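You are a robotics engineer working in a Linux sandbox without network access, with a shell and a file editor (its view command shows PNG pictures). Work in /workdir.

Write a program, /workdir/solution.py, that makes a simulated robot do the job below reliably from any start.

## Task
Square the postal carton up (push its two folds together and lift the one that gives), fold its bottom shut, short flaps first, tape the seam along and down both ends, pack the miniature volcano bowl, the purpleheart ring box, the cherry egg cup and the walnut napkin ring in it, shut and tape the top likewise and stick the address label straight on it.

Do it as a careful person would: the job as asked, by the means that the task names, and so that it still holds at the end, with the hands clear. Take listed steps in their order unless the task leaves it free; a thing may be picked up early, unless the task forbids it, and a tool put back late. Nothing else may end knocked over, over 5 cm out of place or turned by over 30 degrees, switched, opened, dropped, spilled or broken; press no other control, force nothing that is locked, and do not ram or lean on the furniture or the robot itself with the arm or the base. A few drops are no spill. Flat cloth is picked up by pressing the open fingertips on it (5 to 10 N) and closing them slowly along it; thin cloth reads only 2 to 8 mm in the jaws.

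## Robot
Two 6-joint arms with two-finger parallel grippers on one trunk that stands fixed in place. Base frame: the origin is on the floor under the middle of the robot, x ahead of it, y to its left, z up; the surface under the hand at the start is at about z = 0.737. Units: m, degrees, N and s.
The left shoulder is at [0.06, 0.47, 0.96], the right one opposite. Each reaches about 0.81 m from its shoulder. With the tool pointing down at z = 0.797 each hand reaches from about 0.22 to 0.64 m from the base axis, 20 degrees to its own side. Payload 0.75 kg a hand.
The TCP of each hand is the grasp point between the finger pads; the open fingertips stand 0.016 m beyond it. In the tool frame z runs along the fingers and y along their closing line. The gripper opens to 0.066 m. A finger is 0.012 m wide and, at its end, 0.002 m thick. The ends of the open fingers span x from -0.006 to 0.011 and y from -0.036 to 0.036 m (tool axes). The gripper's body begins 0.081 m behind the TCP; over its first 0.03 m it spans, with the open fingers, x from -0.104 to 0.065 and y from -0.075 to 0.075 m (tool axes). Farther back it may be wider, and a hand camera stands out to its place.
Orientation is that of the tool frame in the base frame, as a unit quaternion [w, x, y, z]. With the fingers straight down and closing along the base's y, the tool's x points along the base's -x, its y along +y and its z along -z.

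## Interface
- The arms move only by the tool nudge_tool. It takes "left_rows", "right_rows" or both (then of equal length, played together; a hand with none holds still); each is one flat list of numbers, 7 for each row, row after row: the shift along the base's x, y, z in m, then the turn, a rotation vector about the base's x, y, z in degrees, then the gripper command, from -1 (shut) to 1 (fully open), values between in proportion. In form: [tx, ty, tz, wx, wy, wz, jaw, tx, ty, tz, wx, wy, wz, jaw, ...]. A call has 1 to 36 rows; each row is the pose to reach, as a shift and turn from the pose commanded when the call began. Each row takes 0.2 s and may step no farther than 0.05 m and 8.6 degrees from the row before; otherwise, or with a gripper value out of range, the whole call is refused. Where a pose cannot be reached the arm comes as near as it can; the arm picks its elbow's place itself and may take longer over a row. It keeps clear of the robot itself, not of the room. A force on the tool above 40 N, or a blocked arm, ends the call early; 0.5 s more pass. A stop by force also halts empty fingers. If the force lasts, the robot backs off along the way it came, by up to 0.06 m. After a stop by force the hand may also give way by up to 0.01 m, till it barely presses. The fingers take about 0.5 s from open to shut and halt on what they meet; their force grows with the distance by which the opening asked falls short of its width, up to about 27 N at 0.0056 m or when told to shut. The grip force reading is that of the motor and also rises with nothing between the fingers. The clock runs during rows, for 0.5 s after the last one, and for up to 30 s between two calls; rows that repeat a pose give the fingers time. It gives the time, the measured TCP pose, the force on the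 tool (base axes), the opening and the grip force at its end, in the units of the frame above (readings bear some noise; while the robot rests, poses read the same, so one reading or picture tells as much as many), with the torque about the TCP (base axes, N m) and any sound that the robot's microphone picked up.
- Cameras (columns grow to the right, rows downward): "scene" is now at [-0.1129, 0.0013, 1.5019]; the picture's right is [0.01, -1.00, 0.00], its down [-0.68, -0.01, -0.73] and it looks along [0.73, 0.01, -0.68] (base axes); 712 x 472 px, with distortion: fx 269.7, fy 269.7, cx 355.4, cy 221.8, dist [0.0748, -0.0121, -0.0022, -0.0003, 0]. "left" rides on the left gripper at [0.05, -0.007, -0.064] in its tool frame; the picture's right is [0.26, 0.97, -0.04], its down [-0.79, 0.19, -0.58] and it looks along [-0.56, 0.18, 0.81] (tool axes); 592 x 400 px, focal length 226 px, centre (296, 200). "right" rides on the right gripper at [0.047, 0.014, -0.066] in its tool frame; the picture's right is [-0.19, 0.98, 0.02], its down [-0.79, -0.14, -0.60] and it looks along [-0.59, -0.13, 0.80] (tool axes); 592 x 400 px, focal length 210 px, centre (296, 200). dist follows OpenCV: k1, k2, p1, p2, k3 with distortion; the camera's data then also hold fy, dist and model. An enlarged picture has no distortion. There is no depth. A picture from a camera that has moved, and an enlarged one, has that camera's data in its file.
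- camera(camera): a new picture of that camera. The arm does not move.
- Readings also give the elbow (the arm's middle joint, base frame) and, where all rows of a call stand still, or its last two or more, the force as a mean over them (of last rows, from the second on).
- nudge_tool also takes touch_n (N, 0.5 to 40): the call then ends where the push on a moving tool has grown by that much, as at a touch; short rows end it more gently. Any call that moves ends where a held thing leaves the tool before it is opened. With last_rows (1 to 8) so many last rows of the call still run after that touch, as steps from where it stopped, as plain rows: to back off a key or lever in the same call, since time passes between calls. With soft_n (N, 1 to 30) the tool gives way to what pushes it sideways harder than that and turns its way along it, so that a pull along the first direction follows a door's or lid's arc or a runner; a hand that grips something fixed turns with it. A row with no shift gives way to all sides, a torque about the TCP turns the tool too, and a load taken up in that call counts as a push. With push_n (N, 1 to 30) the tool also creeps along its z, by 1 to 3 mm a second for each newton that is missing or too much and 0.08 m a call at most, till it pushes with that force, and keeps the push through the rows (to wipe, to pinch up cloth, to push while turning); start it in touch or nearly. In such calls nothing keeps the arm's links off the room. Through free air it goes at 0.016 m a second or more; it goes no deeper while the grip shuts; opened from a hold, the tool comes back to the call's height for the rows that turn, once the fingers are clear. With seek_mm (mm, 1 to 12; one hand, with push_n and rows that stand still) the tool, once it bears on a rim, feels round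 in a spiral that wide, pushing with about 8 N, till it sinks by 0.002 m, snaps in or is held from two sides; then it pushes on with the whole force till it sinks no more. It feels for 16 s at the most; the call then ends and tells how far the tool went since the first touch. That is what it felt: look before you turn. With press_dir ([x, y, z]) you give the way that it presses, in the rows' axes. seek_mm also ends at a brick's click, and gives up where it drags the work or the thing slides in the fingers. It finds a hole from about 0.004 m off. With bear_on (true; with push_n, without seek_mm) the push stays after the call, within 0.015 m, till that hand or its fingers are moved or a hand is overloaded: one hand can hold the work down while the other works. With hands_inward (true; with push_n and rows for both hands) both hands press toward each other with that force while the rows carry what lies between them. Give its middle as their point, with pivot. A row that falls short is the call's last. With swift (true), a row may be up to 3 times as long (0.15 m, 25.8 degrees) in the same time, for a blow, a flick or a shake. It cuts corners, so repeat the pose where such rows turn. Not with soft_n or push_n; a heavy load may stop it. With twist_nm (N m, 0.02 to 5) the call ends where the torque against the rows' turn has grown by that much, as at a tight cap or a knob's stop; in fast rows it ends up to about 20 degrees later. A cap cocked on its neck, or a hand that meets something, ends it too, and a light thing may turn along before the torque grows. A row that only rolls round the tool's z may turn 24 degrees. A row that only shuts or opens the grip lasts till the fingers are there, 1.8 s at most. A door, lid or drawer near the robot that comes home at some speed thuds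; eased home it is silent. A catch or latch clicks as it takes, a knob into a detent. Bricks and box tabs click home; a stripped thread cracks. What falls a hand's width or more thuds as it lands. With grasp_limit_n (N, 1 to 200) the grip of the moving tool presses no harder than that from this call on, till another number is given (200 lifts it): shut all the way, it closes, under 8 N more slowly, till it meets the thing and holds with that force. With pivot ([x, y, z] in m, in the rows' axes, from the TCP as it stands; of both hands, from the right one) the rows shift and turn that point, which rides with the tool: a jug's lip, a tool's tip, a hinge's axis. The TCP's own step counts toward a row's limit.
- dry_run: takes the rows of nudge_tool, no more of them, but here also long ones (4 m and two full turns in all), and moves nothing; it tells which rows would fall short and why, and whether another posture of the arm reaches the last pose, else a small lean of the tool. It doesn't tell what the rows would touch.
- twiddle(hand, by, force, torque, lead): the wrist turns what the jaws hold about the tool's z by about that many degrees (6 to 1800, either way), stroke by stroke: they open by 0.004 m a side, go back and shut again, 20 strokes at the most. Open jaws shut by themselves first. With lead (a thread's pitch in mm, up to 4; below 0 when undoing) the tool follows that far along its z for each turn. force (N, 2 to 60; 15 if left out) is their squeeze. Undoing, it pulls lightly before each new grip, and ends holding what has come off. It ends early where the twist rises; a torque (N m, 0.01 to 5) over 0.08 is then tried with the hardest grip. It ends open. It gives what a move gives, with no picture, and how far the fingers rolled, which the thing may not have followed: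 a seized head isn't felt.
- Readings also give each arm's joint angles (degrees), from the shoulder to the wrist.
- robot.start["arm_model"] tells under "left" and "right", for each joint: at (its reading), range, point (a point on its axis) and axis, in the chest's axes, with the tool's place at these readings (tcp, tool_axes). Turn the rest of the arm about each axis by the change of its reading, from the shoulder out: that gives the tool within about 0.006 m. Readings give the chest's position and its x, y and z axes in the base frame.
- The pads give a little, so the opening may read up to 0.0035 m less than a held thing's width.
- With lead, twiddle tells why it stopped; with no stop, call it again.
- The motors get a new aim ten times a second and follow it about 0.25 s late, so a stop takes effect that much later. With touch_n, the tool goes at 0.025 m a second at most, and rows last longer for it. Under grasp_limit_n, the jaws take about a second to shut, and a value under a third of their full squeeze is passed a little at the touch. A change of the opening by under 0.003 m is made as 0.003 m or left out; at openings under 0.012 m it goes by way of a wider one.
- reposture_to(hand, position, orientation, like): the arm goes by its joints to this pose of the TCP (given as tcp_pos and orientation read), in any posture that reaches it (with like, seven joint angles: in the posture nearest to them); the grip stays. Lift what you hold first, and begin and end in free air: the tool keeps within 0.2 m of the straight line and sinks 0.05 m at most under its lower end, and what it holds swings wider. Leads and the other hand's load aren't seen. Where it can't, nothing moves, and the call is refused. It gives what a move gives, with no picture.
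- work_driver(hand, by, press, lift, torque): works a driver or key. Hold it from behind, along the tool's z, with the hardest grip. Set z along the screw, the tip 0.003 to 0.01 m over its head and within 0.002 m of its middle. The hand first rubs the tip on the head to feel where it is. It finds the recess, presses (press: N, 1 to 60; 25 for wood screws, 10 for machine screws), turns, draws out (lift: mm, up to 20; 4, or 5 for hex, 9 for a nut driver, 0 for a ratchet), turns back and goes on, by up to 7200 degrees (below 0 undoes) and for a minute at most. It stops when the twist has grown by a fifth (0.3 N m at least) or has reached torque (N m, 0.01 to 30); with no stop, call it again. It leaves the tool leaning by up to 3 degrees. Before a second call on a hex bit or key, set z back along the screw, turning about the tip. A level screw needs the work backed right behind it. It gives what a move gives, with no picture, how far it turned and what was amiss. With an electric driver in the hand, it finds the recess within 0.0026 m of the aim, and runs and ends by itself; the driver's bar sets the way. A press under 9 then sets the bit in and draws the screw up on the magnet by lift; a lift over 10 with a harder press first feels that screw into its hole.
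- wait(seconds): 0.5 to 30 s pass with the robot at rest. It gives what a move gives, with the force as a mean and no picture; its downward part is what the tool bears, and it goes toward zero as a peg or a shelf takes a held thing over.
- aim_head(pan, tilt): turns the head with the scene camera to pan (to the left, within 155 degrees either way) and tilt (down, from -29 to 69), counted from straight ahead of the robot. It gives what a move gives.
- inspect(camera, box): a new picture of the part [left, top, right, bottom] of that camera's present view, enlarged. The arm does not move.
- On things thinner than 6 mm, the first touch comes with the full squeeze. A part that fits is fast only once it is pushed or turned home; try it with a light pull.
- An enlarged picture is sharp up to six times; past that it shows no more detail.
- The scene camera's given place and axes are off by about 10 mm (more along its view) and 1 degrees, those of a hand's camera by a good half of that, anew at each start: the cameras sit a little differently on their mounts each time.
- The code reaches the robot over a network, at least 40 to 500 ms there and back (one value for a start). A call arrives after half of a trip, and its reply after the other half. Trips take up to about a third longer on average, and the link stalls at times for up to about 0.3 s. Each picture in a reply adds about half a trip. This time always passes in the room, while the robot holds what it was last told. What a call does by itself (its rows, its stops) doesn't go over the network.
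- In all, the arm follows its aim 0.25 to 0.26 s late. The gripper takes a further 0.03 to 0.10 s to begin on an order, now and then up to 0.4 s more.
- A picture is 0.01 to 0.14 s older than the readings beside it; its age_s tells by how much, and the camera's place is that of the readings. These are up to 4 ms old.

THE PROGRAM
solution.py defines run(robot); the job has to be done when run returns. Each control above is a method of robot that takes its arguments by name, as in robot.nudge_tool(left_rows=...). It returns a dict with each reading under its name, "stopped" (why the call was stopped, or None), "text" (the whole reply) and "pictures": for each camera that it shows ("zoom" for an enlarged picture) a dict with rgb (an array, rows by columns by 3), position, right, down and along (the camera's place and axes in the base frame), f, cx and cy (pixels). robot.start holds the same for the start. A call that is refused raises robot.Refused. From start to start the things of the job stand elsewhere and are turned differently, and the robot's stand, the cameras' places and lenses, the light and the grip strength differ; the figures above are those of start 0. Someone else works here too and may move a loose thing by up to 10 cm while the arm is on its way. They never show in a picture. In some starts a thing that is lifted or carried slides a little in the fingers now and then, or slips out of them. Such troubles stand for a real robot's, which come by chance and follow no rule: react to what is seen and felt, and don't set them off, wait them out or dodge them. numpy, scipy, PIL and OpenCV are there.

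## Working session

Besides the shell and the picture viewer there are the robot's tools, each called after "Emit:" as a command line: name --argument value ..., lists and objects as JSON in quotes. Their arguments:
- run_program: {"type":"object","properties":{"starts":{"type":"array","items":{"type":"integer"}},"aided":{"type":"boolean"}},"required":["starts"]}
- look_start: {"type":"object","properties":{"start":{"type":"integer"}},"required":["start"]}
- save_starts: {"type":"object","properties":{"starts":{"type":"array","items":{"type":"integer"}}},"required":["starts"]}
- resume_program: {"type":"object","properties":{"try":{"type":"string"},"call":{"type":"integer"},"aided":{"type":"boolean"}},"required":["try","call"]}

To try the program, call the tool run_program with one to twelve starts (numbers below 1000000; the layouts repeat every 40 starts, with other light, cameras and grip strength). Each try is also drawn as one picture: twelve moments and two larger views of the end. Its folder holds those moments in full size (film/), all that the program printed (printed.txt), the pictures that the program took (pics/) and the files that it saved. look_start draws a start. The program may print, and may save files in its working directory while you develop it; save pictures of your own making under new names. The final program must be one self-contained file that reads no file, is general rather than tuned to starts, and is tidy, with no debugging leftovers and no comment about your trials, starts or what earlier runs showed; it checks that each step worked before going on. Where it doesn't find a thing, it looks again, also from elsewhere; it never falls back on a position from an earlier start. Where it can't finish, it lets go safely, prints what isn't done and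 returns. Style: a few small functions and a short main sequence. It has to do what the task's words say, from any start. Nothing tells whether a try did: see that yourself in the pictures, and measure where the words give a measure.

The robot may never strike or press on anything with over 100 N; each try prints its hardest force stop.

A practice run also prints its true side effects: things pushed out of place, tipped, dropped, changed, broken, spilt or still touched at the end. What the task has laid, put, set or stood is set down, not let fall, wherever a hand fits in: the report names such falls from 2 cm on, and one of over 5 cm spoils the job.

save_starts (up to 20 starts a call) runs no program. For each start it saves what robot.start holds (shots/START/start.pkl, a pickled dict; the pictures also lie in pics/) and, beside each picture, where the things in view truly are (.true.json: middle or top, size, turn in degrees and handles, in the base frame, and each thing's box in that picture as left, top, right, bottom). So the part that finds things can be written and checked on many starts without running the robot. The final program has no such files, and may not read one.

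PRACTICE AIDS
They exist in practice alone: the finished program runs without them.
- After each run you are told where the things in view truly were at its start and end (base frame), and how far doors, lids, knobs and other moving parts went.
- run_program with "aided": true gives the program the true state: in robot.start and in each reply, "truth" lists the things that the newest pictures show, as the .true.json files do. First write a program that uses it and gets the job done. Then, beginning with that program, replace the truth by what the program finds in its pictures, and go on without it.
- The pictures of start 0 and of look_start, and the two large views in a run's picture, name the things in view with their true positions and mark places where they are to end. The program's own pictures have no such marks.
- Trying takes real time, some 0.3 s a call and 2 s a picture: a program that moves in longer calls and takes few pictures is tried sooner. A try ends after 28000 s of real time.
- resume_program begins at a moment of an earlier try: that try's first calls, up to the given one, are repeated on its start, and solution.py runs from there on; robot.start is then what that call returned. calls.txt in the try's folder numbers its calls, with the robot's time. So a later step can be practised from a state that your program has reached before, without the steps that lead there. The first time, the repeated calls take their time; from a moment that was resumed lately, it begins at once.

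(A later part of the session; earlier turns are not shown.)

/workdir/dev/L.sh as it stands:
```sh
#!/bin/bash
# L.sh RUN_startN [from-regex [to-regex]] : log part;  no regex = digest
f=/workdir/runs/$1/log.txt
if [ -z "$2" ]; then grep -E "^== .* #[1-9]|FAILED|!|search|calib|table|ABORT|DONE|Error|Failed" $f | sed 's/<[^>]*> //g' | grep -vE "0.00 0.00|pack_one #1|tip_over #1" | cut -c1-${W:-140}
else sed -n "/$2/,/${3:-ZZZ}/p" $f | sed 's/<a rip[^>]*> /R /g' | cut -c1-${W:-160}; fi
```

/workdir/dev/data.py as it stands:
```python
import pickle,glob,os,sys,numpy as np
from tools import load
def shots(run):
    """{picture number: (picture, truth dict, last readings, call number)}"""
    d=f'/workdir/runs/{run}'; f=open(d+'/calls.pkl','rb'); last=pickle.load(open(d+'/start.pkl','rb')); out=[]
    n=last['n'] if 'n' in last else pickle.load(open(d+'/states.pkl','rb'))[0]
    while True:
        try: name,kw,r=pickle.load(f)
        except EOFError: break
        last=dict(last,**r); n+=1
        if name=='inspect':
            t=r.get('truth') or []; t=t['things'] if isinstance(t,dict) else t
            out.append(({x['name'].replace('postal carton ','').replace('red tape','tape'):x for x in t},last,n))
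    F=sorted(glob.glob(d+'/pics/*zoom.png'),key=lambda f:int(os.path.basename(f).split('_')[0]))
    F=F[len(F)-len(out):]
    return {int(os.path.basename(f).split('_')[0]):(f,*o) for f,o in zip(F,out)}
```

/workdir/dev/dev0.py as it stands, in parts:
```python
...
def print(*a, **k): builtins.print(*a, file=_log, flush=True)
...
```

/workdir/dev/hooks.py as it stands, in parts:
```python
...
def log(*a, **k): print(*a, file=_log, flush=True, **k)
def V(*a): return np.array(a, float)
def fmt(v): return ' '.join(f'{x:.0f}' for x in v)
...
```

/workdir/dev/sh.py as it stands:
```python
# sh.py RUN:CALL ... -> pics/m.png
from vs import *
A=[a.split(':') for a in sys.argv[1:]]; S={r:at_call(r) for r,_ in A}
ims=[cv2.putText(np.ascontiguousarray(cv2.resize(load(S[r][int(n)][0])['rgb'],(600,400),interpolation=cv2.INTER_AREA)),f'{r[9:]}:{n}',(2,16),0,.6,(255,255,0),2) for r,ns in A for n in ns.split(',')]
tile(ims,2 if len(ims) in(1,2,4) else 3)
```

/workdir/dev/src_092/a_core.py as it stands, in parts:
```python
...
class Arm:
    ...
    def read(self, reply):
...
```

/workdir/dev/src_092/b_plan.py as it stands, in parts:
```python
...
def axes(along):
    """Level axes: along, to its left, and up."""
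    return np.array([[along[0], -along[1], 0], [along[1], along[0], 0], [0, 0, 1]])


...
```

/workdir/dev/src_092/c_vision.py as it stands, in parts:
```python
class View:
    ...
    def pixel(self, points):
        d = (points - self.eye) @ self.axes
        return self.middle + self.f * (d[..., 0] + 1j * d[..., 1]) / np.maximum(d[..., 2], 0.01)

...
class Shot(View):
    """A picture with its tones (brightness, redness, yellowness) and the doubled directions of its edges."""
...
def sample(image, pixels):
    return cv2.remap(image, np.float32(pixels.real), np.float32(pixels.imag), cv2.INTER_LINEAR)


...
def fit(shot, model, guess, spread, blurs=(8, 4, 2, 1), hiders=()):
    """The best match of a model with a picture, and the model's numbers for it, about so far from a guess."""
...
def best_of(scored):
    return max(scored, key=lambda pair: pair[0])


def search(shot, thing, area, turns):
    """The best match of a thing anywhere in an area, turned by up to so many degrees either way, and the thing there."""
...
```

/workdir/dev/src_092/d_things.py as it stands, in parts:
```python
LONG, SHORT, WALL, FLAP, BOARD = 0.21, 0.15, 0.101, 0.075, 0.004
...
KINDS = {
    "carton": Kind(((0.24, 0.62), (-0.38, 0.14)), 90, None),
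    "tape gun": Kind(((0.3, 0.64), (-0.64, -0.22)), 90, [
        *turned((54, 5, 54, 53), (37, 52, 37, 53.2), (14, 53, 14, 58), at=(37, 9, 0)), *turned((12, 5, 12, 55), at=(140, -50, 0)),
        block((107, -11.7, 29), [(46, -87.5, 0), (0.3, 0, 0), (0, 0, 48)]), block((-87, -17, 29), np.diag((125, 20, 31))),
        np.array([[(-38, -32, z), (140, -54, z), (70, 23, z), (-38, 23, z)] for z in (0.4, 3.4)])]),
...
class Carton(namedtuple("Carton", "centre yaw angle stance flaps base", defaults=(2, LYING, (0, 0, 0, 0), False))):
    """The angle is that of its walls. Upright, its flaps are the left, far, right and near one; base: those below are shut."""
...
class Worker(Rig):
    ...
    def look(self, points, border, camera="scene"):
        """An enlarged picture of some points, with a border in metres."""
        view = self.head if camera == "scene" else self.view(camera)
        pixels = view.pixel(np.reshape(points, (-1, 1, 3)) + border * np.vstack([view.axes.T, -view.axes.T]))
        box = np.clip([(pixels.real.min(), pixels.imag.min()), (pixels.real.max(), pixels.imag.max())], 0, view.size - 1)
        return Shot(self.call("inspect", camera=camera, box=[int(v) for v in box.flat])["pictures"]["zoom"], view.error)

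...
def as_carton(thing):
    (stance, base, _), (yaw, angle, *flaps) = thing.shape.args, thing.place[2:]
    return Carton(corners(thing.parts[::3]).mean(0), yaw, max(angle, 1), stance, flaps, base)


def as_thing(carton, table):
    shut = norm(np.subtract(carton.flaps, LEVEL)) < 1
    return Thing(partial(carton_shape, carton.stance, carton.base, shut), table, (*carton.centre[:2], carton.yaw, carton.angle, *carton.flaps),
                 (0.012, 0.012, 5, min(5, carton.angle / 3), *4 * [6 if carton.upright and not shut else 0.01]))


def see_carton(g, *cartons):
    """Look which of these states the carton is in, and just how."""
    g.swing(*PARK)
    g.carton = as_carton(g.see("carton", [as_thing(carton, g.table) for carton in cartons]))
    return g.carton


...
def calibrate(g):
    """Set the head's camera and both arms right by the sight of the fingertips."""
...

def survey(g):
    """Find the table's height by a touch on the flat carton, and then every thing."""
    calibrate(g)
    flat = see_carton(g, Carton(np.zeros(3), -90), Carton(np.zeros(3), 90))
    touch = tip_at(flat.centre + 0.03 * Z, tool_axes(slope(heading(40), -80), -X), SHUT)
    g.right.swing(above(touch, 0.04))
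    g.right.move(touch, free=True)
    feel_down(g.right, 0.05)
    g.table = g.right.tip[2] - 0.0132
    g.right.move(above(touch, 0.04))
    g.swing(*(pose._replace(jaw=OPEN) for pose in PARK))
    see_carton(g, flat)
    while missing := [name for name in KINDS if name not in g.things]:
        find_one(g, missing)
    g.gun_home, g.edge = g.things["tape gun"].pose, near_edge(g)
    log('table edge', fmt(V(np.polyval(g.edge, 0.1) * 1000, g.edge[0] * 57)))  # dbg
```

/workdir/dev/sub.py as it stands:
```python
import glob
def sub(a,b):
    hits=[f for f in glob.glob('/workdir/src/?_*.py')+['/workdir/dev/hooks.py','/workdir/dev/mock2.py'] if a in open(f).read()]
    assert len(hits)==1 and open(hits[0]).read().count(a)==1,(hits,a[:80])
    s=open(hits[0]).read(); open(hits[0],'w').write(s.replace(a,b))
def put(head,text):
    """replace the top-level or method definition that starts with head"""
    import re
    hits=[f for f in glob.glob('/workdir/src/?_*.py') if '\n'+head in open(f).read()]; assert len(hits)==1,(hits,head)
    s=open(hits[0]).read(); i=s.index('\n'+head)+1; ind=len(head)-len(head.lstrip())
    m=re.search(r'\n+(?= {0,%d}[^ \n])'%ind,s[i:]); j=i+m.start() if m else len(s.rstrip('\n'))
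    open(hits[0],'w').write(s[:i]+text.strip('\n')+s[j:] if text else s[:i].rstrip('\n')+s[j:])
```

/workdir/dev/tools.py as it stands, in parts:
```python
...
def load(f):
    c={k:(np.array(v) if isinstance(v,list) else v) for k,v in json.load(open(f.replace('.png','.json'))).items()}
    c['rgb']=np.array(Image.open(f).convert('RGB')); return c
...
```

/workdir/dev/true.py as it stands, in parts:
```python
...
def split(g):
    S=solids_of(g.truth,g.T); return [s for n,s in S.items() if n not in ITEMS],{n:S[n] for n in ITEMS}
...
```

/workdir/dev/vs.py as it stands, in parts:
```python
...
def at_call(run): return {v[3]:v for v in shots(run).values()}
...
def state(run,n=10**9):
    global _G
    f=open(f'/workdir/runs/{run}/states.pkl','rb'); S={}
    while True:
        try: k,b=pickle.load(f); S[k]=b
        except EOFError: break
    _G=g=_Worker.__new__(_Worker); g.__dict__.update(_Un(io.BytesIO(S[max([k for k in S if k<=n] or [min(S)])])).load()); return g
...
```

```bash
cd /workdir; grep -E "carton 0|calib" runs/096_start22/log.txt | head -5; grep -E "carton 0" runs/092_start22/log.txt | head -4; cat dev/vs.py; for d in runs/08[3-9]_* runs/09[0-7]_*; do [ -f $d/log.txt ] && grep -E "^  [0-9]+ carton 0" $d/log.txt | head -2 | awk -v d=${d#runs/} 'BEGIN{printf "%s",d} {printf " %s(%s,%s)",$3,$14,$15} END{printf "; "}'; done | sed 's/_start/_/g'; cd dev; n=$(grep -E "^  [0-9]+ carton 0" ../runs/096_start22/log.txt | head -1 | awk '{print $1}'); OMP_NUM_THREADS=1 python3 sh.py 096_start22:$((n-1)),$n
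```

```text
calib 51 0.89 2.1 | -11 12 3 6 6 -2 | 6 -0 0 -2 -12 -8 10 1 -1 -2 | 8 -3 -0 8 -28 -9 -23 1 -1 2
  search carton 0.00 0.00
  89 carton 0.34 351 -160 -89 2 0 -0 0 -0 | e ? yaw -89 tilt 0 a -1 
  105 carton 0.34 351 -160 -89 2 0 -0 0 0 | e ? yaw -89 tilt 0 a -1 
  186 carton 0.33 351 -164 -89 2 0 0 -0 0 | e -80 -6 yaw -89 tilt 0 a 2 
  search carton 0.00 0.00
  89 carton 0.34 350 -160 -89 2 0 -0 -0 -0 | e ? yaw -89 tilt 0 a -1 
  105 carton 0.34 351 -160 -89 2 0 -0 -0 -0 | e ? yaw -89 tilt 0 a -1 
  190 carton 0.33 351 -161 -89 2 -0 -0 0 0 | e -80 -3 yaw -89 tilt 0 a 2 
import os,glob,sys
sys.path.insert(0,'/workdir/dev'); os.makedirs('/tmp/vs',exist_ok=True); os.chdir('/tmp/vs')
exec(''.join(open(f).read() for f in sorted(glob.glob('/workdir/src/?_*.py'))+['/workdir/dev/hooks.py']))
from data import shots as _shots
from tools import load,save
def shots(run): return {k:(F,{_name(t['name']):t for t in tr.values()},r,n) for k,(F,tr,r,n) in _shots(run).items()}
def at_call(run): return {v[3]:v for v in shots(run).values()}
src=open('/workdir/dev/vt.py').read(); exec(src[src.index('def fmt'):src.index('N={')])
def arm_of(side,r): return Arm(side,types.SimpleNamespace(robot=types.SimpleNamespace(start=r)))
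def state(run,n=10**9):
    global _G
    f=open(f'/workdir/runs/{run}/states.pkl','rb'); S={}
    while True:
        try: k,b=pickle.load(f); S[k]=b
        except EOFError: break
    _G=g=_Worker.__new__(_Worker); g.__dict__.update(_Un(io.BytesIO(S[max([k for k in S if k<=n] or [min(S)])])).load()); return g
def calls(run):
    f=open(f'/workdir/runs/{run}/calls.pkl','rb'); n=pickle.load(open(f'/workdir/runs/{run}/start.pkl','rb'))['n']; C={}
    while True:
        try: n+=1; C[n]=pickle.load(f)
        except EOFError: return C
083_0 0.42(?,yaw) 0.42(?,yaw); 083_1 0.51(?,yaw) 0.51(?,yaw); 083_14 0.52(?,yaw) 0.50(?,yaw); 083_15 0.53(?,yaw) 0.54(?,yaw); 083_2 0.38(?,yaw) 0.41(?,yaw); 083_23 0.41(?,yaw) 0.48(?,yaw); 083_28 0.48(?,yaw) 0.48(?,yaw); 083_5 0.45(?,yaw) 0.45(?,yaw); 084_2 0.32(-3,-3) 0.33(?,yaw); 085_2 0.30(-3,-4) 0.33(?,yaw); 086_10 0.48(5,1) 0.49(2,2); 086_13 0.57(?,yaw) 0.57(?,yaw); 086_25 0.49(?,yaw) 0.52(?,yaw); 086_26 0.56(-3,-2) 0.58(-4,-2); 086_28 0.49(?,yaw) 0.48(?,yaw); 086_4 0.57(?,yaw) 0.57(?,yaw); 086_6 0.49(1,1) 0.51(-2,2); 086_7 0.51(?,yaw) 0.51(?,yaw); 086_8 0.49(?,yaw) 0.49(?,yaw); 087_10 0.47(6,-1) 0.49(2,1); 087_13 0.56(?,yaw) 0.57(?,yaw); 087_15 0.53(?,yaw) 0.54(?,yaw); 087_25 0.49(?,yaw) 0.52(?,yaw); 087_26 0.54(-1,-2) 0.57(-3,-1); 087_28 0.49(?,yaw) 0.49(?,yaw); 087_4 0.57(?,yaw) 0.57(?,yaw); 087_6 0.49(1,1) 0.51(-2,3); 087_7 0.52(?,yaw) 0.52(?,yaw); 087_8 0.48(?,yaw) 0.49(?,yaw); 088_10 0.48(5,0) 0.49(2,1); 088_15 0.53(?,yaw) 0.53(?,yaw); 088_25 0.50(?,yaw) 0.52(?,yaw); 088_26 0.54(-2,-2) 0.57(-4,-2); 088_4 0.57(?,yaw) 0.57(?,yaw); 088_6 0.50(0,1) 0.51(-3,2); 088_7 0.52(?,yaw) 0.52(?,yaw); 088_8 0.48(?,yaw) 0.49(?,yaw); 089_10 0.47(6,-0) 0.49(3,2); 089_11 0.41(-4,0) 0.41(-7,1); 089_12 0.51(?,yaw) 0.52(?,yaw); 089_16 0.47(?,yaw) 0.58(?,yaw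); 089_2 0.38(?,yaw) 0.41(?,yaw); 089_26 0.54(-2,-2) 0.57(-4,-1); 089_28 0.48(?,yaw) 0.49(?,yaw); 089_7 0.51(?,yaw) 0.51(?,yaw); 090_11 0.32(-6,-0) 0.45(-7,-1); 091_17 0.56(?,yaw) 0.56(?,yaw); 091_18 0.41(?,yaw) 0.45(?,yaw); 091_19 0.34(-8,-1) 0.38(-6,-2); 091_20 0.38(?,yaw) 0.41(?,yaw); 091_21 0.38(?,yaw) 0.41(?,yaw); 091_40 0.55(?,yaw) 0.54(?,yaw); 091_41 0.57(?,yaw) 0.56(?,yaw); 091_43 0.53(-1,-1) 0.54(-4,1); 091_45 0.56(?,yaw) 0.55(?,yaw); 091_49 0.48(?,yaw) 0.52(?,yaw); 091_53 0.48(?,yaw) 0.48(?,yaw); 091_54 0.45(?,yaw) 0.44(?,yaw); 092_11 0.41(-5,-0) 0.41(-8,0); 092_21 0.38(?,yaw) 0.41(?,yaw); 092_22 0.34(?,yaw) 0.34(?,yaw); 092_23 0.40(?,yaw) 0.47(?,yaw); 092_24 0.59(?,yaw) 0.59(?,yaw); 092_27 0.45(-14,1) 0.50(-8,-1); 092_29 0.61(-0,-1) 0.61(1,-0); 092_41 0.57(?,yaw) 0.57(?,yaw); 092_55 0.42(?,yaw) 0.43(?,yaw); 092_56 0.38(?,yaw) 0.39(?,yaw); 092_66 0.44(-1,-2) 0.44(-2,-2); 092_68 0.46(?,yaw) 0.47(?,yaw); 096_11 0.41(-5,0) 0.41(-8,0); 096_21 0.39(?,yaw) 0.41(?,yaw); 096_22 0.34(?,yaw) 0.34(?,yaw); 096_23 0.40(?,yaw) 0.46(?,yaw); 096_26 0.55(-2,-2) 0.57(-4,-1); 096_29 0.61(-1,-1) 0.61(-1,-1); 096_3 0.59(-2,-0) 0.61(-5,1); 096_41 0.57(?,yaw) 0.57(?,yaw); 096_47 0.58(?,yaw) 0.58(?,yaw); 096_50 0.48(6,-1) 0.50(2,0); 096_55 0.42(?,yaw) 0.42(?,yaw); 096_56 0.48(?,yaw) 0.57(?,yaw); 097_11 0.41(-5,-0) 0.42(-8,0); 097_21 0.39(?,yaw) 0.41(?,yaw); 097_23 0.39(?,yaw) 0.46(?,yaw); 097_3 0.58(-2,0) 0.60(-5,2); 097_41 0.57(?,yaw) 0.57(?,yaw); 097_56 0.49(?,yaw) 0.58(?,yaw); 
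```

View /workdir/pics/m.png

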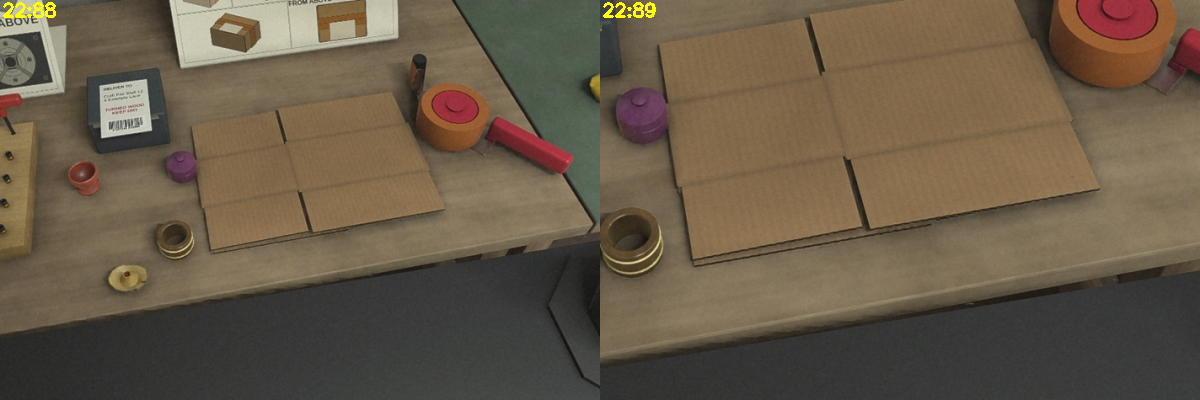

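```bash
cd /workdir/dev; cat > t21.py <<'E'
from vs import *
import re
seen_=set()
for d in sorted(glob.glob('/workdir/runs/08[3-9]_start*')+glob.glob('/workdir/runs/09[1267]_start*'),reverse=True):
    run=d.split('/')[-1]
    if run[9:] in seen_ or (sys.argv[1:] and run[9:] not in sys.argv[1:]): continue
    L=open(d+'/log.txt').read()
    if not L.startswith('calib'): continue
    seen_.add(run[9:]); m=re.findall(r'(\d+) carton (0\.\d+) (\S+) (\S+) (\S+)',L); n=int(m[0][0]); g=state(run,0); A=at_call(run)
    shot=Shot(load(A[n-1][0]),g.head.error); th=as_thing(Carton(np.zeros(3),-90),.74)
    t=time.time(); mt,f=best_of(search(shot,as_thing(Carton(np.zeros(3),y),.74),*KINDS['carton'][:2]) for y in (-90,90)); t=time.time()-t
    c=as_carton(f); alt=[fit(shot,th.model,as_thing(c._replace(centre=c.centre+s*c.left),.74).place,th.spread,(3,2,1))[0] for s in (-.078,.078)]
    print(run[9:],f'{mt:.2f}',fmt(f.place[:3]*[1000,1000,1]),'was',*m[1][2:],'alt',np.round(alt,2),f'{t:.1f}s')
E
OMP_NUM_THREADS=1 python3 t21.py
```

```text
56 0.51 433 -205 -89 was 426 -204 -89 alt [0.41 0.23] 6.3s
41 0.53 499 -138 -71 was 497 -137 -70 alt [0.27 0.24] 6.1s
3 0.55 445 -250 -73 was 440 -249 -73 alt [0.3  0.26] 5.8s
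23 0.41 474 -162 -92 was 464 -160 -92 alt [0.25 0.14] 7.3s
21 0.37 458 -176 -108 was 453 -175 -108 alt [0.21 0.12] 6.8s
11 0.37 468 -171 -111 was 464 -171 -111 alt [0.18 0.1 ] 6.1s
55 0.41 459 -160 4 was 457 -160 4 alt [0.17 0.2 ] 6.2s
50 0.42 442 -242 -79 was 437 -240 -79 alt [0.23 0.16] 6.1s
47 0.55 492 -198 -75 was 492 -199 -75 alt [0.27 0.27] 5.7s
29 0.60 408 -266 -66 was 407 -267 -66 alt [0.28 0.31] 6.2s
26 0.54 361 -276 -98 was 358 -275 -98 alt [0.23 0.26] 5.8s
22 0.38 350 -160 -89 was 351 -160 -89 alt [0.18 0.42] 5.9s
68 0.41 379 -98 -87 was 377 -98 -87 alt [0.18 0.17] 6.1s
66 0.37 362 -276 -98 was 360 -275 -97 alt [0.19 0.13] 5.9s
27 0.46 401 -176 -94 was 406 -179 -94 alt [0.27 0.2 ] 5.8s
24 0.56 428 -157 -86 was 428 -158 -86 alt [0.42 0.25] 6.5s
54 0.40 426 -151 -85 was 428 -151 -85 alt [0.21 0.11] 6.0s
53 0.44 360 -201 -94 was 361 -202 -94 alt [0.19 0.17] 6.3s
49 0.49 428 -160 -97 was 425 -158 -97 alt [0.33 0.23] 6.5s
45 0.54 413 -105 -73 was 415 -105 -74 alt [0.25 0.26] 6.3s
43 0.48 446 -251 -73 was 441 -249 -73 alt [0.27 0.21] 6.5s
40 0.49 460 -188 -94 was 461 -188 -94 alt [0.35 0.21] 6.8s
20 0.34 491 -221 -101 was 487 -219 -101 alt [0.16 0.09] 6.4s
19 0.35 341 -225 -85 was 342 -225 -85 alt [0.17 0.15] 7.0s
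18 0.38 385 -142 -111 was 381 -142 -111 alt [0.21 0.16] 7.0s
17 0.54 458 -147 -92 was 457 -146 -92 alt [0.3  0.29] 6.8s
7 0.46 494 -198 -75 was 495 -198 -75 alt [0.23 0.2 ] 6.5s
28 0.44 379 -98 -87 was 379 -97 -87 alt [0.2  0.14] 6.7s
2 0.33 391 -127 -85 was 395 -128 -85 alt [0.22 0.12] 6.6s
16 0.50 431 -208 -89 was 425 -206 -89 alt [0.37 0.24] 6.8s
12 0.45 371 -196 -88 was 369 -195 -88 alt [0.2 0.2] 6.7s
10 0.42 442 -241 -79 was 437 -239 -79 alt [0.22 0.17] 6.4s
8 0.43 456 -139 -60 was 455 -138 -60 alt [0.22 0.19] 6.5s
6 0.45 474 -199 -94 was 470 -198 -94 alt [0.38 0.17] 6.2s
4 0.54 357 -232 -87 was 356 -232 -87 alt [0.23 0.25] 6.4s
25 0.49 395 -61 -80 was 392 -60 -80 alt [0.23 0.2 ] 6.3s
15 0.55 456 -160 4 was 454 -161 4 alt [0.3  0.27] 7.0s
13 0.53 359 -201 -94 was 360 -202 -94 alt [0.23 0.22] 6.6s
5 0.42 413 -106 -74 was 415 -107 -74 alt [0.19 0.2 ] 6.6s
14 0.47 426 -151 -85 was 427 -151 -85 alt [0.25 0.18] 6.7s
1 0.46 494 -138 -71 was 494 -138 -71 alt [0.21 0.21] 6.3s
0 0.34 460 -189 -94 was 460 -188 -94 alt [0.22 0.14] 6.2s
```

```bash
cd /workdir/dev; cat > t22.py <<'E'
from vs import *
import re
seen_=set()
grid=np.array([[(x,y,0) for x in np.linspace(-.16,.16,30)] for y in np.linspace(-.11,.11,20)])
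for d in sorted(glob.glob('/workdir/runs/08[3-9]_start*')+glob.glob('/workdir/runs/09[1267]_start*'),reverse=True):
    run=d.split('/')[-1]
    if run[9:] in seen_: continue
    L=open(d+'/log.txt').read()
    if not L.startswith('calib'): continue
    seen_.add(run[9:]); m=re.findall(r'(\d+) carton (0\.\d+) (\S+) (\S+) (\S+)',L); n=int(m[0][0]); g=state(run,0); A=at_call(run)
    shot=Shot(load(A[n-1][0]),g.head.error); c=Carton(V(int(m[1][2])/1e3,int(m[1][3])/1e3,g.table+.007),int(m[1][4]))
    S=[sample(shot.tone,shot.pixel(c.centre+s*c.left+grid@c.axes.T)) for s in (-.078,0,.078)]
    print(run[9:],*[fmt(1000*np.abs(s-np.median(s,(0,1))).mean((0,1)))+' |' for s in S],end='   ' if len(seen_)%2 else '\n')
E
OMP_NUM_THREADS=1 python3 t22.py
```

```text
56 53 11 29 | 39 3 6 | 37 13 32 |   41 55 28 17 | 35 4 6 | 49 28 18 |
3 86 35 27 | 40 3 7 | 54 34 26 |   23 82 19 31 | 32 4 10 | 29 21 11 |
21 106 10 35 | 26 5 8 | 59 5 29 |   11 72 13 25 | 25 6 9 | 49 11 18 |
55 77 11 15 | 42 5 7 | 94 24 35 |   50 136 17 26 | 35 4 6 | 38 10 9 |
47 97 17 36 | 34 4 8 | 83 12 28 |   29 101 44 69 | 36 3 4 | 41 32 69 |
26 193 61 95 | 36 5 7 | 73 36 53 |   22 238 67 126 | 59 27 49 | 41 5 8 |
68 171 44 60 | 36 4 8 | 33 32 10 |   66 187 52 99 | 36 6 10 | 53 9 12 |
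27 147 12 42 | 66 4 10 | 76 5 11 |   24 50 31 28 | 27 3 6 | 34 27 34 |
54 113 19 39 | 34 5 9 | 52 11 23 |   53 166 58 96 | 35 7 10 | 37 23 54 |
49 73 41 46 | 36 5 7 | 47 34 51 |   45 140 36 60 | 31 4 7 | 72 12 50 |
43 57 24 14 | 35 4 7 | 53 23 15 |   40 75 15 41 | 34 3 7 | 38 13 35 |
20 58 21 26 | 38 7 10 | 36 19 22 |   19 204 66 132 | 50 8 11 | 44 24 23 |
18 141 43 70 | 27 6 9 | 39 28 27 |   17 50 33 16 | 36 4 9 | 32 30 11 |
7 57 31 16 | 40 5 10 | 37 27 17 |   28 149 33 63 | 37 4 7 | 48 7 16 |
2 115 50 41 | 43 7 10 | 56 39 11 |   16 59 26 56 | 37 3 8 | 36 22 46 |
12 183 42 60 | 40 5 9 | 45 23 9 |   10 133 19 36 | 41 6 8 | 50 9 11 |
8 74 16 45 | 33 6 9 | 47 13 39 |   6 75 8 16 | 31 3 6 | 56 10 16 |
4 206 44 113 | 37 4 9 | 63 28 23 |   25 96 13 59 | 34 4 8 | 45 6 57 |
15 83 12 62 | 35 4 5 | 93 21 63 |   13 174 47 94 | 39 3 10 | 39 20 40 |
5 235 31 37 | 71 7 8 | 70 22 13 |   14 116 10 28 | 35 4 7 | 33 12 21 |
1 69 40 63 | 33 6 8 | 53 40 63 |   0 74 16 12 | 37 6 8 | 40 18 8 |
```

```bash
cd /workdir/dev; cat > e_tmp.py <<'E'
from sub import *
sub('''def survey(g):
    """Find the table's height by a touch on the flat carton, and then every thing."""
    calibrate(g)
    flat = see_carton(g, Carton(np.zeros(3), -90), Carton(np.zeros(3), 90))
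''','''def find_flat(g):
    """The flat carton. The table's edge can pass for that of a flap, but only the true place is of one colour all over."""
    flat = see_carton(g, Carton(np.zeros(3), -90), Carton(np.zeros(3), 90))
    shot, face = g.look(flat.centre, 0.25), np.array([list(product(np.linspace(-0.16, 0.16, 30), np.linspace(-0.11, 0.11, 20), [0]))])

    def mottle(centre):
        colours = sample(shot.tone, shot.pixel(centre + face @ flat.axes.T))[0, :, 1:]
        return np.abs(colours - np.median(colours, 0)).mean() * (1 + 8 * norm(centre - flat.centre))
    return flat._replace(centre=min((flat.centre + s * FLAP * flat.left for s in (0, -1, 1)), key=mottle))


def survey(g):
    """Find the table's height by a touch on the flat carton, and then every thing."""
    calibrate(g)
    flat = find_flat(g)
''')
E
python3 e_tmp.py; cd ..; W=150 dev/L.sh 092_start55 "== 1 stand" "== 3 fold_long_flaps #2"; grep -E "place|slide" runs/092_start55/log.txt | head; echo; W=170 dev/L.sh 092_start68 "== 10 pack_one #0" "== 11" | head -40
```

```text
== 1 stand #0 call 280 t 457 cpu 51
  stand ease 0.96
  search carton 0.30 0.43
  285 carton 0.39 346 -49 -74 93 0 0 0 0 | e ? yaw -74 tilt 0 a -1 
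  290 pinch: 349 -49 745 yaw -75 tilt 1 a 92 bb-8 | r -1 -0 -2 F -0 0 -2 g 3
  292 hang: 444 -58 870 yaw 161 tilt 86 a 78 bb-5 | r 1 3 1 F -1 0 3 g 2
  296 carton 0.36 405 -123 -18 102 2 -1 4 0 | e ? yaw 161 tilt 90 a -1 bb-7
== 2 fold_short_flaps #0 call 296 t 494 cpu 56
  ! 299 stopped in row 27 (right hand): the held thing left the tool
  304 short: 444 -54 868 yaw 155 tilt 90 a 89 bb-11 bl150 br157 | l 1 4 -2 F 4 -5 1 g 24 | r 6 -4 10 F 2 0 4 g 24
  308 carton 0.44 398 -119 -29 93 -1 100 -9 100 | e -4 -2 yaw 151 tilt 90 a 87 bb-11
== 3 fold_long_flaps #0 call 308 t 525 cpu 58
  314 long: 408 -99 868 yaw 164 tilt 90 a 87 bb86 bf6 bl94 br95 | l -3 5 -25 F 3 -2 2 g 66 | r -4 2 -2 F 1 1 10 g 66
  search carton 0.22 0.44
  319 carton 0.43 381 -175 -16 93 8 95 49 94 | e -4 -1 yaw 164 tilt 90 a 87 bb50 bl94
== 3 fold_long_flaps #1 call 319 t 553 cpu 66
  !! centre box -19 -50 -16 0
  321 carton 0.43 381 -175 -16 93 7 95 50 94 | e -4 -1 yaw 164 tilt 90 a 87 bb50 bf6 bl94 br95
  325 tipped: 433 -52 868 yaw 161 tilt 90 a 87 bb50 bf6 bl91 br94 | l 2 2 -4 F -0 2 1 g 53 | r 0 -1 1 F -1 -1 0 g 53
  328 carton 0.43 402 -125 -18 93 6 92 50 93 | e -4 -2 yaw 161 tilt 90 a 87 bb50
  335 long: 422 -81 868 yaw 163 tilt 92 a 87 bb90 bf6 bl91 br94 tb19 | l 22 19 -9 F -4 15 10 g 65 | r 1 -1 -1 F -2 -2 17 g 66
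  338 carton 0.42 388 -173 -16 93 8 91 53 93 | e -4 -1 yaw 164 tilt 90 a 87 bb53 bl91
== 3 fold_long_flaps #2 call 338 t 612 cpu 70
  place 456 -160 4 -> 360 -140 -75 bench 400 -125 744
  slide -9 -49 -87 0.04
  place 371 -139 -65 -> 360 -140 -75 bench 400 -125 744
  slide -4 -25 -97 0
  place 361 -143 -70 -> 360 -140 -75 bench 400 -125 744
  slide -4 -25 -97 0
  place 357 -121 -68 -> 360 -140 -75 bench 400 -125 744
  slide -4 -25 -97 0
  place 366 -145 -74 -> 360 -140 -75 bench 400 -125 744
  slide -4 -25 -97 0

== 10 pack_one #0 call 471 t 928 cpu 82
  472 ring box 0.70 646 94 -18 | e -3 -5 yaw 5
  pack ring box -900
  shift ring box left 646 94 743 -> 280 110 743 -80 49 49 49 50 50 50 50 50 51 51 51 51 ease -36 100 -0.71
  !! tight swing left 5
  search ring box 0.19 0.73
  481 ring box 0.72 646 94 -23 | e -3 -5 yaw 5
  ! 484 stopped in row 4 (left hand): the force on the tool passed its limit at 65 N (the readings are from after the stop)
  486 FAILED a move was cut short @915: 431 -40 793 yaw -21 tilt 90 a 87 bf90 br90 tf-15 | l -1 1 -0 F -4 2 1 g 66
  495 carton 0.44 401 -116 -21 88 -16 -0 -24 1 | e ? yaw -21 tilt 90 a -1 tb-24
== 10 pack_one #1 call 495 t 979 cpu 86
  496 ring box 0.71 646 94 -21 | e -3 -5 yaw 5
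  pack ring box -900
  shift ring box left 646 94 743 -> 280 140 743 -40 49 49 49 50 50 50 50 50 51 51 51 51 ease -33 77 -0.71
  search ring box 0.26 0.72
  503 ring box 0.71 646 94 -29 | e -3 -5 yaw 5
  507 grip: 655 108 760 yaw 7 tilt 1 z -3 37 tip 669 92 30 | l 15 4 17 F 1 0 7 g 40
  512 put: 286 143 760 yaw -32 tilt 0 z -3 37 tip 289 121 25 | l 7 -10 12 F -3 1 13 g 40
  516 ring box 0.72 284 140 -65 | e -3 -3 yaw -31
  517 carton 0.45 401 -116 -21 88 -16 0 -24 0 | e ? yaw -21 tilt 90 a -1 tb-24
== 10 pack_one #2 call 517 t 1021 cpu 91
  518 ring box 0.72 284 141 -67 | e -3 -2 yaw -31
  pack ring box 80
  in ring box 9 6 57
  search ring box 0.29 0.72
  524 ring box 0.71 284 141 -71 | e -3 -2 yaw -31
  528 grip: 281 145 760 yaw -30 tilt 1 z -3 38 tip 285 153 19 | r -1 7 7 F 0 0 4 g 44
  533 put: 429 -90 767 yaw -64 tilt 1 z 4 45 tip 437 -87 25 | r 2 -0 3 F -5 -5 10 g 44
  537 carton 0.45 401 -116 -21 88 -16 -0 -24 1 | e ? yaw -21 tilt 90 a -1 tb-24
== 11 fold_short_flaps #0 call 537 t 1067 cpu 93
```

```bash
cd /workdir; cat src/e_items.py src/g_tape.py
```

```text
SLOTS = {BOWL: (-0.047, 0.032), CASE: (0.018, 0.034), CUP: (-0.01, -0.024), RING: (0.05, -0.034)}
PACKING_LEAN, PACKING_YAW, PADS = -24, 65, np.array([0.003, 0, -0.009])


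def grips(item, lean, height=0.42):
    """Poses in which the middles of the open pads stand on either side of an item."""
    yaws = range(0, 360, 15) if item.half[0] < 0.002 else (-15, 0, 15, 165, 180, 195)
    point = item.centre + (item.top - item.centre[2] - 0.008) * height * Z
    hands = [turn(Z, bearing(item.along) + yaw) @ turn(Y, lean) @ DOWN for yaw in yaws]
    return [tip_at(point - R @ PADS * (1, 1, 0), R, OPEN) for R in hands]


def check_grip(arm, name, width):
    if arm.gap < width:
        raise Failed(f"the {name} is not in the hand")


def pick(g, arm, name, grip):
    arm.swing(above(grip))
    g.approach(name, **{arm.side: above(grip, 0.042)})
    arm.move(grip, step=0.012)
    if arm.force[2] > 12:
        arm.move(above(grip))
        raise Failed(f"the fingers came down on the {name}")
    arm.move(grip._replace(jaw=SHUT), hold=3, grasp_limit_n=15)
    note(g, 'grip', name)  # dbg
    check_grip(arm, name, 0.025)
    arm.move(above(arm.goal), step=0.018)
    check_grip(arm, name, 0.025)


def put(arm, name, pose, height):
    """Set an item down, open the fingers just clear of it and go up."""
    arm.swing(above(pose, height)._replace(jaw=SHUT))
    arm.move(above(pose, 0.4 * height)._replace(jaw=SHUT), step=0.02, free=True)
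    arm.move(pose._replace(jaw=SHUT), step=0.01)
    note(arm.rig, 'put', name)  # dbg
    check_grip(arm, name, 0.025)
    arm.move(pose._replace(jaw=min(OPEN, (arm.gap + 0.012) / 0.033 - 1)), hold=3, grasp_limit_n=200)
    arm.move(above(arm.goal, height), step=0.018)


def free_spots(g, thing, solids):
    """Spots on the table, each with a mark that is 0 if it looks bare but for a thing and has room around it, and less otherwise."""
    spots = np.array(list(product(np.arange(0.28, 0.52, 0.01), np.arange(-0.04, 0.35, 0.01), [g.table])))
    shot, disc = g.look(spots, 0.05), np.array([r * heading(a) for r in (0.012, 0.024) for a in range(0, 360, 15)])
    shot.blank(thing.parts)
    spots = spots[spots[:, 0] > np.polyval(g.edge, spots[:, 1]) + 0.045]
    edges = sample(norm(cv2.GaussianBlur(shot.edges, (0, 0), 4), axis=-1), shot.pixel(spots[:, None] + disc)).max(1)
    room = np.min([distance(spots, solid._replace(top=9)) for solid in solids], 0)
    return zip(np.minimum(0, (room - 0.045) / 0.02) + np.minimum(0, 0.15 - edges) * 3, spots)


def shift_item(g, name, worth, better=lambda item: True):
    """Take an item to the better spot that is worth most, if there is one, turned as the right hand needs it for packing."""
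    thing, solids = g.things[name], g.solids(name)
    item = thing.solid
    places = [(mark, item._replace(centre=spot, along=heading(PACKING_YAW))) for mark, spot in free_spots(g, thing, solids) if mark > -0.8]
    spots = sorted((mark + worth(there), *there.centre) for mark, there in places if better(there))[-12:]
    if not spots:
        log('  !! no better spot', name)  # dbg
        return

    def room(arm, pose):
        return min(ease(arm, [pose, above(pose)], solids), 0.7) - pose.R[2, 2] / 2

    def ways(arm, lean):
        first, grip = best_of((room(arm, grip) - higher, grip) for higher in (0, 0.25) for grip in grips(item, lean, 0.42 + higher))
        for (mark, *spot), yaw in product(spots, range(-120, 121, 20)):
            place, askew = moved(grip, turn(Z, yaw), item.centre, np.array(spot)), abs(item.along @ heading(PACKING_YAW + 90 - yaw))
            yield first + room(arm, place) + mark - abs(yaw) / 1500 - 80 * item.half[0] * askew, (arm, grip, place, spot, yaw)
    arm, grip, place, spot, yaw = best_of(way for arm in g.arms for lean in range(-60, 46, 15) for way in ways(arm, lean))[1]
    log('  shift', name, arm.side, fmt(item.centre * 1000), '->', fmt(np.array(spot) * 1000), yaw, fmt([s[0] * 100 for s in spots]), 'ease', fmt([100 * ease(arm, [p, above(p)], solids) for p in (grip, place)]), f'{grip.R[2, 2]:.2f}')  # dbg
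    if room(arm, grip) < -0.3:
        raise Failed(f"the {name} is out of reach")
    pick(g, arm, name, grip)
    put(arm, name, place, 0.08)
    g.things[name] = thing._replace(place=(*spot[:2], thing.place[2] + yaw, *thing.place[3:]))
    g.swing(*PARK)
    g.see(name)


def packing_grip(g, item, solids):
    """How easily the right hand takes an item, leaning as it must in the box, and its grip for that."""
    def mark(pose):
        easy = min(ease(g.right, [pose, above(pose)], solids), 0.8)
        return easy - abs(g.right.angles(pose)[6]) / 1000 if easy > 0 else easy
    return best_of((mark(pose), pose) for pose in grips(item, PACKING_LEAN))


def box_walls(box):
    """The walls and the flaps of the upright box, as blocks."""
    sides = zip((box.left, box.seam, -box.left, -box.seam), box.flaps, 2 * ((SHORT, LONG), (LONG, SHORT)))
    points = [(box.lid + (span + BOARD) / 2 * out + r * slope(out, 90 + fold), out, length)
              for out, fold, (span, length) in sides for r in np.linspace(0, FLAP, 4)]
    return [Solid(point, out, (0, length / 2), BOARD / 2, point[2] + BOARD) for point, out, length in points]


def put_in(g, name, grip):
    """Lower an item to its own place on the floor of the box. The tall ones stand where the short flaps do not sweep."""
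    box, walls = g.carton, box_walls(g.carton)
    spots = {other: [*box.centre[:2], g.table] + axes(box.seam) @ (*slot, 2 * BOARD + 0.002) for other, slot in SLOTS.items()}
    packed = [bounds(placed(rigid_shape(other), Pose(spots[other], LYING)), 0) for other in ITEMS if other not in g.things]

    def room(pose):
        return min(0.012, margin(g.right.angles(pose)) / 500, *(clearance(above(pose, z), walls) for z in (0, 0.03, 0.06, 0.1)))
    place = max((moved(grip._replace(jaw=0.7), turn(Z, box.yaw + np.copysign(yaw, SLOTS[name][1])) @ turn(Y, PACKING_LEAN) @ DOWN @ grip.R.T,
                       g.things[name].solid.centre, spots[name]) for yaw in range(33, 148, 3)),
                key=lambda pose: room(pose) + 0.4 * min(0.004, clearance(pose, packed)))
    log('  in', name, round(1000 * room(place)), round(1000 * clearance(place, packed)), round(bearing(-place.R[:, 0]) - box.yaw))  # dbg
    pick(g, g.right, name, grip)
    try:
        put(g.right, name, place, 0.195)
    finally:
        if np.all(np.abs((g.right.tip - box.centre) @ axes(box.seam))[:2] < (LONG / 2, SHORT / 2)):
            del g.things[name]


def unpacked(g):
    return [name for name in ITEMS if name in g.things]


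def pack_one(g):
    """Pack an item that the right hand can take; if there is none, bring one within its reach."""
    items = {name: g.see(name).solid for name in unpacked(g)}
    options = {name: packing_grip(g, item, g.solids(name)) for name, item in items.items()}
    name = max(items, key=lambda name: options[name][0])
    log('  pack', name, fmt([100 * o[0] for o in options.values()]))  # dbg
    if options[name][0] > 0.2 - 0.1 * g.attempt:
        return put_in(g, name, options[name][1])
    name = max(items, key=lambda name: max(ease(g.left, [grip], g.solids(name)) for grip in grips(items[name], 0)) / 10
               - norm(items[name].centre[:2] - (0.3, 0.12)))
    solids = g.solids(name)
    shift_item(g, name, lambda item: packing_grip(g, item._replace(half=(0.003, 0)), solids)[0] - item.centre[0])


ROLLER, NOSE, GRIP = np.array([[0.141, -0.05, 0.029], [0.153, -0.05, 0], [-0.05, -0.017, 0.023]])
GUN = Tool(np.array([0.142, 0.036, 0.136]), np.array([0.085, -0.02, 0.085]), 4.4)
DROOP = turn((4, 1, 2.5), -4.8) @ turn(Y, -48) @ turn(X, 180)
HELD = Pose(GUN.tip - DROOP @ ROLLER, DROOP)


def on_gun(gun, droop, slip=0.0):
    """The right hand on the handle of the tape gun, which has its nose on the table and droops by an angle."""
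    return Pose(gun.p + gun.R @ (NOSE + turn(Y, droop) @ (GRIP - slip * X - NOSE)), tool_axes(-Z, gun.R[:, 0]), SHUT)


def wrist_within(arm, pose, sign):
    """The pose with the wrist rolled one way round, and short of its stop."""
    q = arm.angles(pose)
    if q is None:
        raise Failed("the tape gun is out of reach")
    sign = sign or np.sign(q[6])
    q[6] = sign * min(sign * q[6] % 360, 173)
    return pose._replace(R=arm.pose(q).R), sign


def gun_way(arm, gun, slip=0.0):
    """The hand lifts the handle, and the gun droops in the fingers until the handle rests against the hand."""
    sign = wrist_within(arm, on_gun(gun, 0), 0)[1]
    way = [wrist_within(arm, on_gun(gun, droop, slip), sign)[0] for droop in (0, 12, 24, 36, 48)]
    return way + [above(way[-1], 0.04), above(way[0], 0.3)]


def take_gun(g):
    gun = g.see("tape gun").pose
    if norm(gun.p - g.gun_home.p) > 0.04 and not g.gun_out:
        g.gun_home = gun
    way, arm = gun_way(g.right, gun), g.right
    g.approach("tape gun", right=above(way[0], 0.15)._replace(jaw=OPEN))
    arm.move(above(way[0], 0.045)._replace(jaw=0.6), free=True)
    arm.move(way[0]._replace(jaw=0.6), way[0], step=0.012, hold=3, grasp_limit_n=10)
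    check_grip(arm, "tape gun", 0.012)
    arm.tool, g.gun_out = GUN, True
    arm.move(*way[1:6], step=0.015, hold=5)
    arm.move(*way[5:], step=0.02, grasp_limit_n=200)
    g.swing(*PARK)


def put_gun(g):
    way, arm = gun_way(g.right, g.gun_home, 0.012)[::-1], g.right
    arm.move(PARK[1]._replace(jaw=SHUT))
    arm.swing(way[0])
    arm.move(*way[1:3], step=0.02)
    arm.tool = FINGERS
    arm.move(*way[3:], step=0.012, grasp_limit_n=10)
    arm.move(way[-1]._replace(jaw=0.6), hold=2, grasp_limit_n=200)
    arm.move(above(arm.goal, 0.15))
    g.gun_out = False
    note(g, 'gun back', 'tape gun')  # dbg


def tidy_up(g):
    if g.gun_out:
        take_gun(g)
        put_gun(g)


def on_lid(box, along, across, force=0.0):
    """Both left fingers on the shut flaps, so far toward the robot and to the right."""
    return tip_at(box.lid - along * box.seam - across * box.left + 0.006 * Z, tool_axes(slope(-box.left, -30), -Z), 0.6, -force * Z)


def see_shut(g, flaps):
    match, thing = g.look_closely("carton", [as_thing(g.carton._replace(flaps=flaps), g.table)])
    seen(g, 'carton', thing, match)  # dbg
    return as_carton(thing)


def hold_flaps(g):
    """Lay the left fingers across both long flaps, at the near end of the seam."""
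    on = partial(on_lid, g.carton, 0.065)
    g.left.swing(above(on(0.03), 0.085))
    g.left.move(above(on(0.03), 0.06), free=True)
    g.left.move(above(on(0.03), 0.035), on(0.014, 8), on(0.014, 12), step=0.008)
    box = see_shut(g, 4 * [88])
    if min(box.flaps[::2]) < 72:
        raise Failed("the long flaps did not stay down")
    g.hoped, g.carton = [box._replace(flaps=g.carton.flaps)], box._replace(flaps=LEVEL)


def hold_box(g):
    """Move the left fingers to the left flap, clear of the tape."""
    on = partial(on_lid, g.carton, 0.015, -0.056)
    g.left.move(above(g.left.goal, 0.02), above(on(), 0.018), step=0.015, free=True)
    g.left.move(on(), on(13), step=0.008)


class Taping:
    """Steers the roller of the held gun by sight. Places are (toward the robot, right, up) from the middle of the lid."""

    def __init__(self, g):
        self.g, self.arm, self.held, self.error = g, g.right, HELD, np.zeros(6)
        self.match, self.error = self.find(g.look(corners(self.model(*self.error)), 0.05))
        note_gun(self, self.match, True)  # dbg
        if self.match < 0.15 or norm(self.error[3:]) > 20:
            raise Failed("the tape gun hangs askew")
        self.adopt()
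        hold_flaps(g)
        self.box = g.carton

    def find(self, shot, hiders=()):
        return fit(shot, self.model, np.zeros(6), (0.003, 0.003, 0.003, 8, 8, 8), (16, 8, 4, 2, 1), hiders)

    def adopt(self):
        """Take the way in which the gun was last seen to sit in the hand as given."""
        gun, arm = self.gun(self.error), self.arm
        self.held, self.error, self.fix = Pose((gun.p - arm.p) @ arm.R, arm.R.T @ gun.R), np.zeros(6), np.zeros(3)
        arm.tool = GUN._replace(tip=self.held.p + self.held.R @ ROLLER)

    def gun(self, error):
        """The gun's pose, if the hand is off by a shift and the gun has turned in it about its own axes."""
        R = self.arm.R @ Rot.from_rotvec(self.held.R @ np.radians(error[3:])).as_matrix()
        return Pose(self.arm.p + error[:3] + R @ self.held.p, R @ self.held.R)

    def model(self, *error):
        return placed(rigid_shape("tape gun"), self.gun(error))

    def sight(self):
        """Look where the box is, and at which place the roller."""
        g, box = self.g, as_thing(self.g.carton, self.g.table)
        shot, hiders = g.look(corners([*self.model(*self.error), *box.parts[::3]]), 0.025), [corners(box.parts)]
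        found = [fit(shot, self.model, guess, (0.002, 0.002, 0.002, 5, 5, 2.5), hiders=hiders) for guess in (self.error, np.zeros(6))]
        match, self.error = best_of(found if best_of(found)[0] > 0.7 * self.match else [*found, self.find(shot, hiders)])
        x, y, yaw = fit(shot, lambda *place: box.model(*place, *box.place[3:]), box.place[:3], (0.004, 0.004, 2), hiders=self.model(*self.error))[1]
        g.carton, gun = g.carton._replace(centre=np.array([x, y, g.carton.centre[2]]), yaw=yaw), self.gun(self.error)
        note_gun(self, match, False)  # dbg
        if match < 0.5 * self.match or norm(g.carton.centre - self.box.centre) > 0.02:
            raise Failed("the tape gun or the box gave way")
        return (gun.p + gun.R @ ROLLER - g.carton.lid) @ axes(-g.carton.seam)

    def pose(self, place, tilt, push=NO_PUSH):
        """The hand's pose for a place of the roller. The gun leans toward the robot by the tilt, as far as the arm allows."""
        B = axes(-self.g.carton.seam)
        R = B @ turn(Y, tilt) @ np.column_stack([-Z, -X, Y]) @ turn(Y, max(0, tilt - 10) / 15) @ self.held.R.T
        pose = Pose(self.g.carton.lid + B @ (place + self.fix) - R @ self.arm.tool.tip, R, SHUT, B @ push)
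        return pose if 20 < tilt < 60 or ease(self.arm, [pose]) > 0.6 else self.pose(place, tilt + np.sign(40 - tilt), push)

    def go(self, *steps, step=0.006):
        self.arm.move(*(self.pose(*s) for s in steps), step=step)

    def correct(self, place, normal=NO_PUSH, gain=1.0):
        """Look how far the roller is from a place, and allow for that from now on.

        Along a normal it is the push that counts, and behind the box only the way to the side can be seen."""
        arm, miss = self.arm, (self.sight() - place) * (Y if max(place[::2]) < 0 else 1)
        lag = (arm.p - arm.goal.p + (arm.R - arm.goal.R) @ arm.tool.tip) @ axes(-self.g.carton.seam)
        self.fix += gain * (normal * ((lag + miss) @ normal) - miss)
        log('miss', fmt(miss * 1000), 'lag', fmt(lag * 1000), 'fix', fmt(self.fix * 1000))  # dbg
        if np.abs(self.fix).max() > 0.07:
            raise Failed("the tape gun does not follow the seam")
        return miss

    def aim(self, place, tilt):
        """Take the roller to a place in free air."""
        for _ in range(3):
            if norm(self.error[3:]) > 9:
                log('  adopt', fmt(self.error[3:]))  # dbg
                self.adopt()
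            self.go((place, tilt), step=0.015)
            if norm(self.correct(place, gain=0.8) / (2, 1, 2)) < 0.004:
                break

    def set_on(self, place, tilt, normal, drift):
        """Bring the roller up to the card, so far aside as it drifts when it is pressed on."""
        self.aim(place + 0.018 * normal, tilt)
        self.fix[1] -= drift
        self.go((place, tilt))

    def roll(self, start, end, tilt, normal, force, stride):
        """Press the roller on and roll it in strides. Where it strays or sticks it is set on anew, since dragging would twist the gun."""
        places, way, k, drift = np.linspace(start, end, int(np.ceil(norm(end - start) / stride)) + 1), unit(end - start), 0, 0.0
        for _ in range(7):
            self.set_on(places[k] - (0.008 * way if k else 0), tilt, normal, drift)
            free, first = self.fix + drift * Y, k
            for k in range(first, len(places)):
                self.go((places[k], tilt, force * (0.2 * way - normal)))
                miss = self.correct(places[k], normal, 0.7)
                astray = abs(miss[1]) > 0.006 or miss @ way < -0.012
                if astray:
                    break
            self.arm.move(shifted(self.arm.goal, axes(-self.g.carton.seam) @ normal * 0.012)._replace(push=NO_PUSH), step=0.006)
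            self.fix += normal * ((free - self.fix) @ normal) if not astray else free - self.fix
            if not astray:
                return
            k, drift = max(k - 1, 0), drift + np.clip(0.7 * miss[1], -0.004, 0.004) * (k == first)
        raise Failed("the tape gun does not follow the seam")


def tape(g):
    """Hold the long flaps down, roll tape up the far end, along the seam and down the near end, and cut it there."""
    def at(along, height):
        return np.array([along, 0.003 if along < 0 else 0.0015 if height > 0 else -0.0015, height])
    take_gun(g)
    t, end = Taping(g), LONG / 2 + BOARD + 0.012
    t.go((at(-0.14, 0.03) + 0.14 * Y, 6), step=0.02)
    t.aim(at(-0.14, 0.025), 6)
    t.roll(at(-end, -0.048), at(-end, -0.006), 6, -X, 4.5, 0.021)
    t.go((at(-end - 0.015, 0.028), 6))
    t.roll(at(-0.095, 0.012), at(-0.01, 0.012), 6, Z, 6.5, 0.03)
    hold_box(g)
    t.roll(at(-0.02, 0.012), at(0.098, 0.012), 6, Z, 6.5, 0.03)
    t.go((at(0.1, 0.026), 15), (at(0.11, 0.03), 60), (at(end + 0.025, 0.026), 84), step=0.012)
    g.left.move(g.left.goal._replace(push=g.left.goal.push - 4 * g.carton.seam))
    t.roll(at(end, -0.014), at(end, -0.052), 84, X, 5, 0.022)
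    t.go((at(end, -0.052), 59, -2 * X), (at(end, -0.052), 44, -2 * X), (at(end - 0.005, -0.052), 33, -2 * X))
    t.go((at(0.16, -0.05), 30), (at(0.16, 0.08), 30), step=0.015)
    g.left.move(g.left.goal._replace(push=-10 * Z), above(g.left.goal))
    put_gun(g)


def covered(shot, box, start, end, slack):
    """Whether a strip that is more orange than the card runs all the way between two places of the box, give or take some sideways."""
    line = box.lid + np.linspace(start, end, 12) @ [box.seam, Z]

    def orange(*offsets):
        return sample(shot.tone, shot.pixel(line[:, None] + np.outer(offsets, box.left))).mean(1) @ (0, 1, 1)
    marks = max((orange(c - 0.014, c - 0.008, c + 0.008, c + 0.014) - orange(c - 0.045, c - 0.035, c + 0.035, c + 0.045)
                 for c in np.linspace(-slack, slack, 9)), key=np.mean)
    log('  covered', fmt(marks * 100))  # dbg
    return np.sort(marks)[1] > 0.15


def taped(g):
    """Look at the seam and the near end with the head, and at the far end with the right hand's camera."""
    box, end = see_shut(g, LEVEL), LONG / 2 + BOARD
    shot = g.look(corners(g.things["carton"].parts[::3]), 0.02)
    if not (covered(shot, box, (0.098, 0), (-0.098, 0), 0.005) & covered(shot, box, (-end, -0.008), (-end, -0.045), 0.005)):
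        return False
    g.carton = box
    centre_box(g)
    box, side = g.carton, heading(g.carton.yaw - 35)
    g.right.swing(Pose(box.lid + end * box.seam + 0.055 * side + 0.04 * Z, tool_axes(slope(box.left, -78), side), OPEN))
    shot = g.look(box.lid + end * box.seam - 0.03 * Z, 0.09, "right")
    g.swing(*PARK)
    return covered(shot, box, (end, -0.018), (end, -0.036), 0.02)
```

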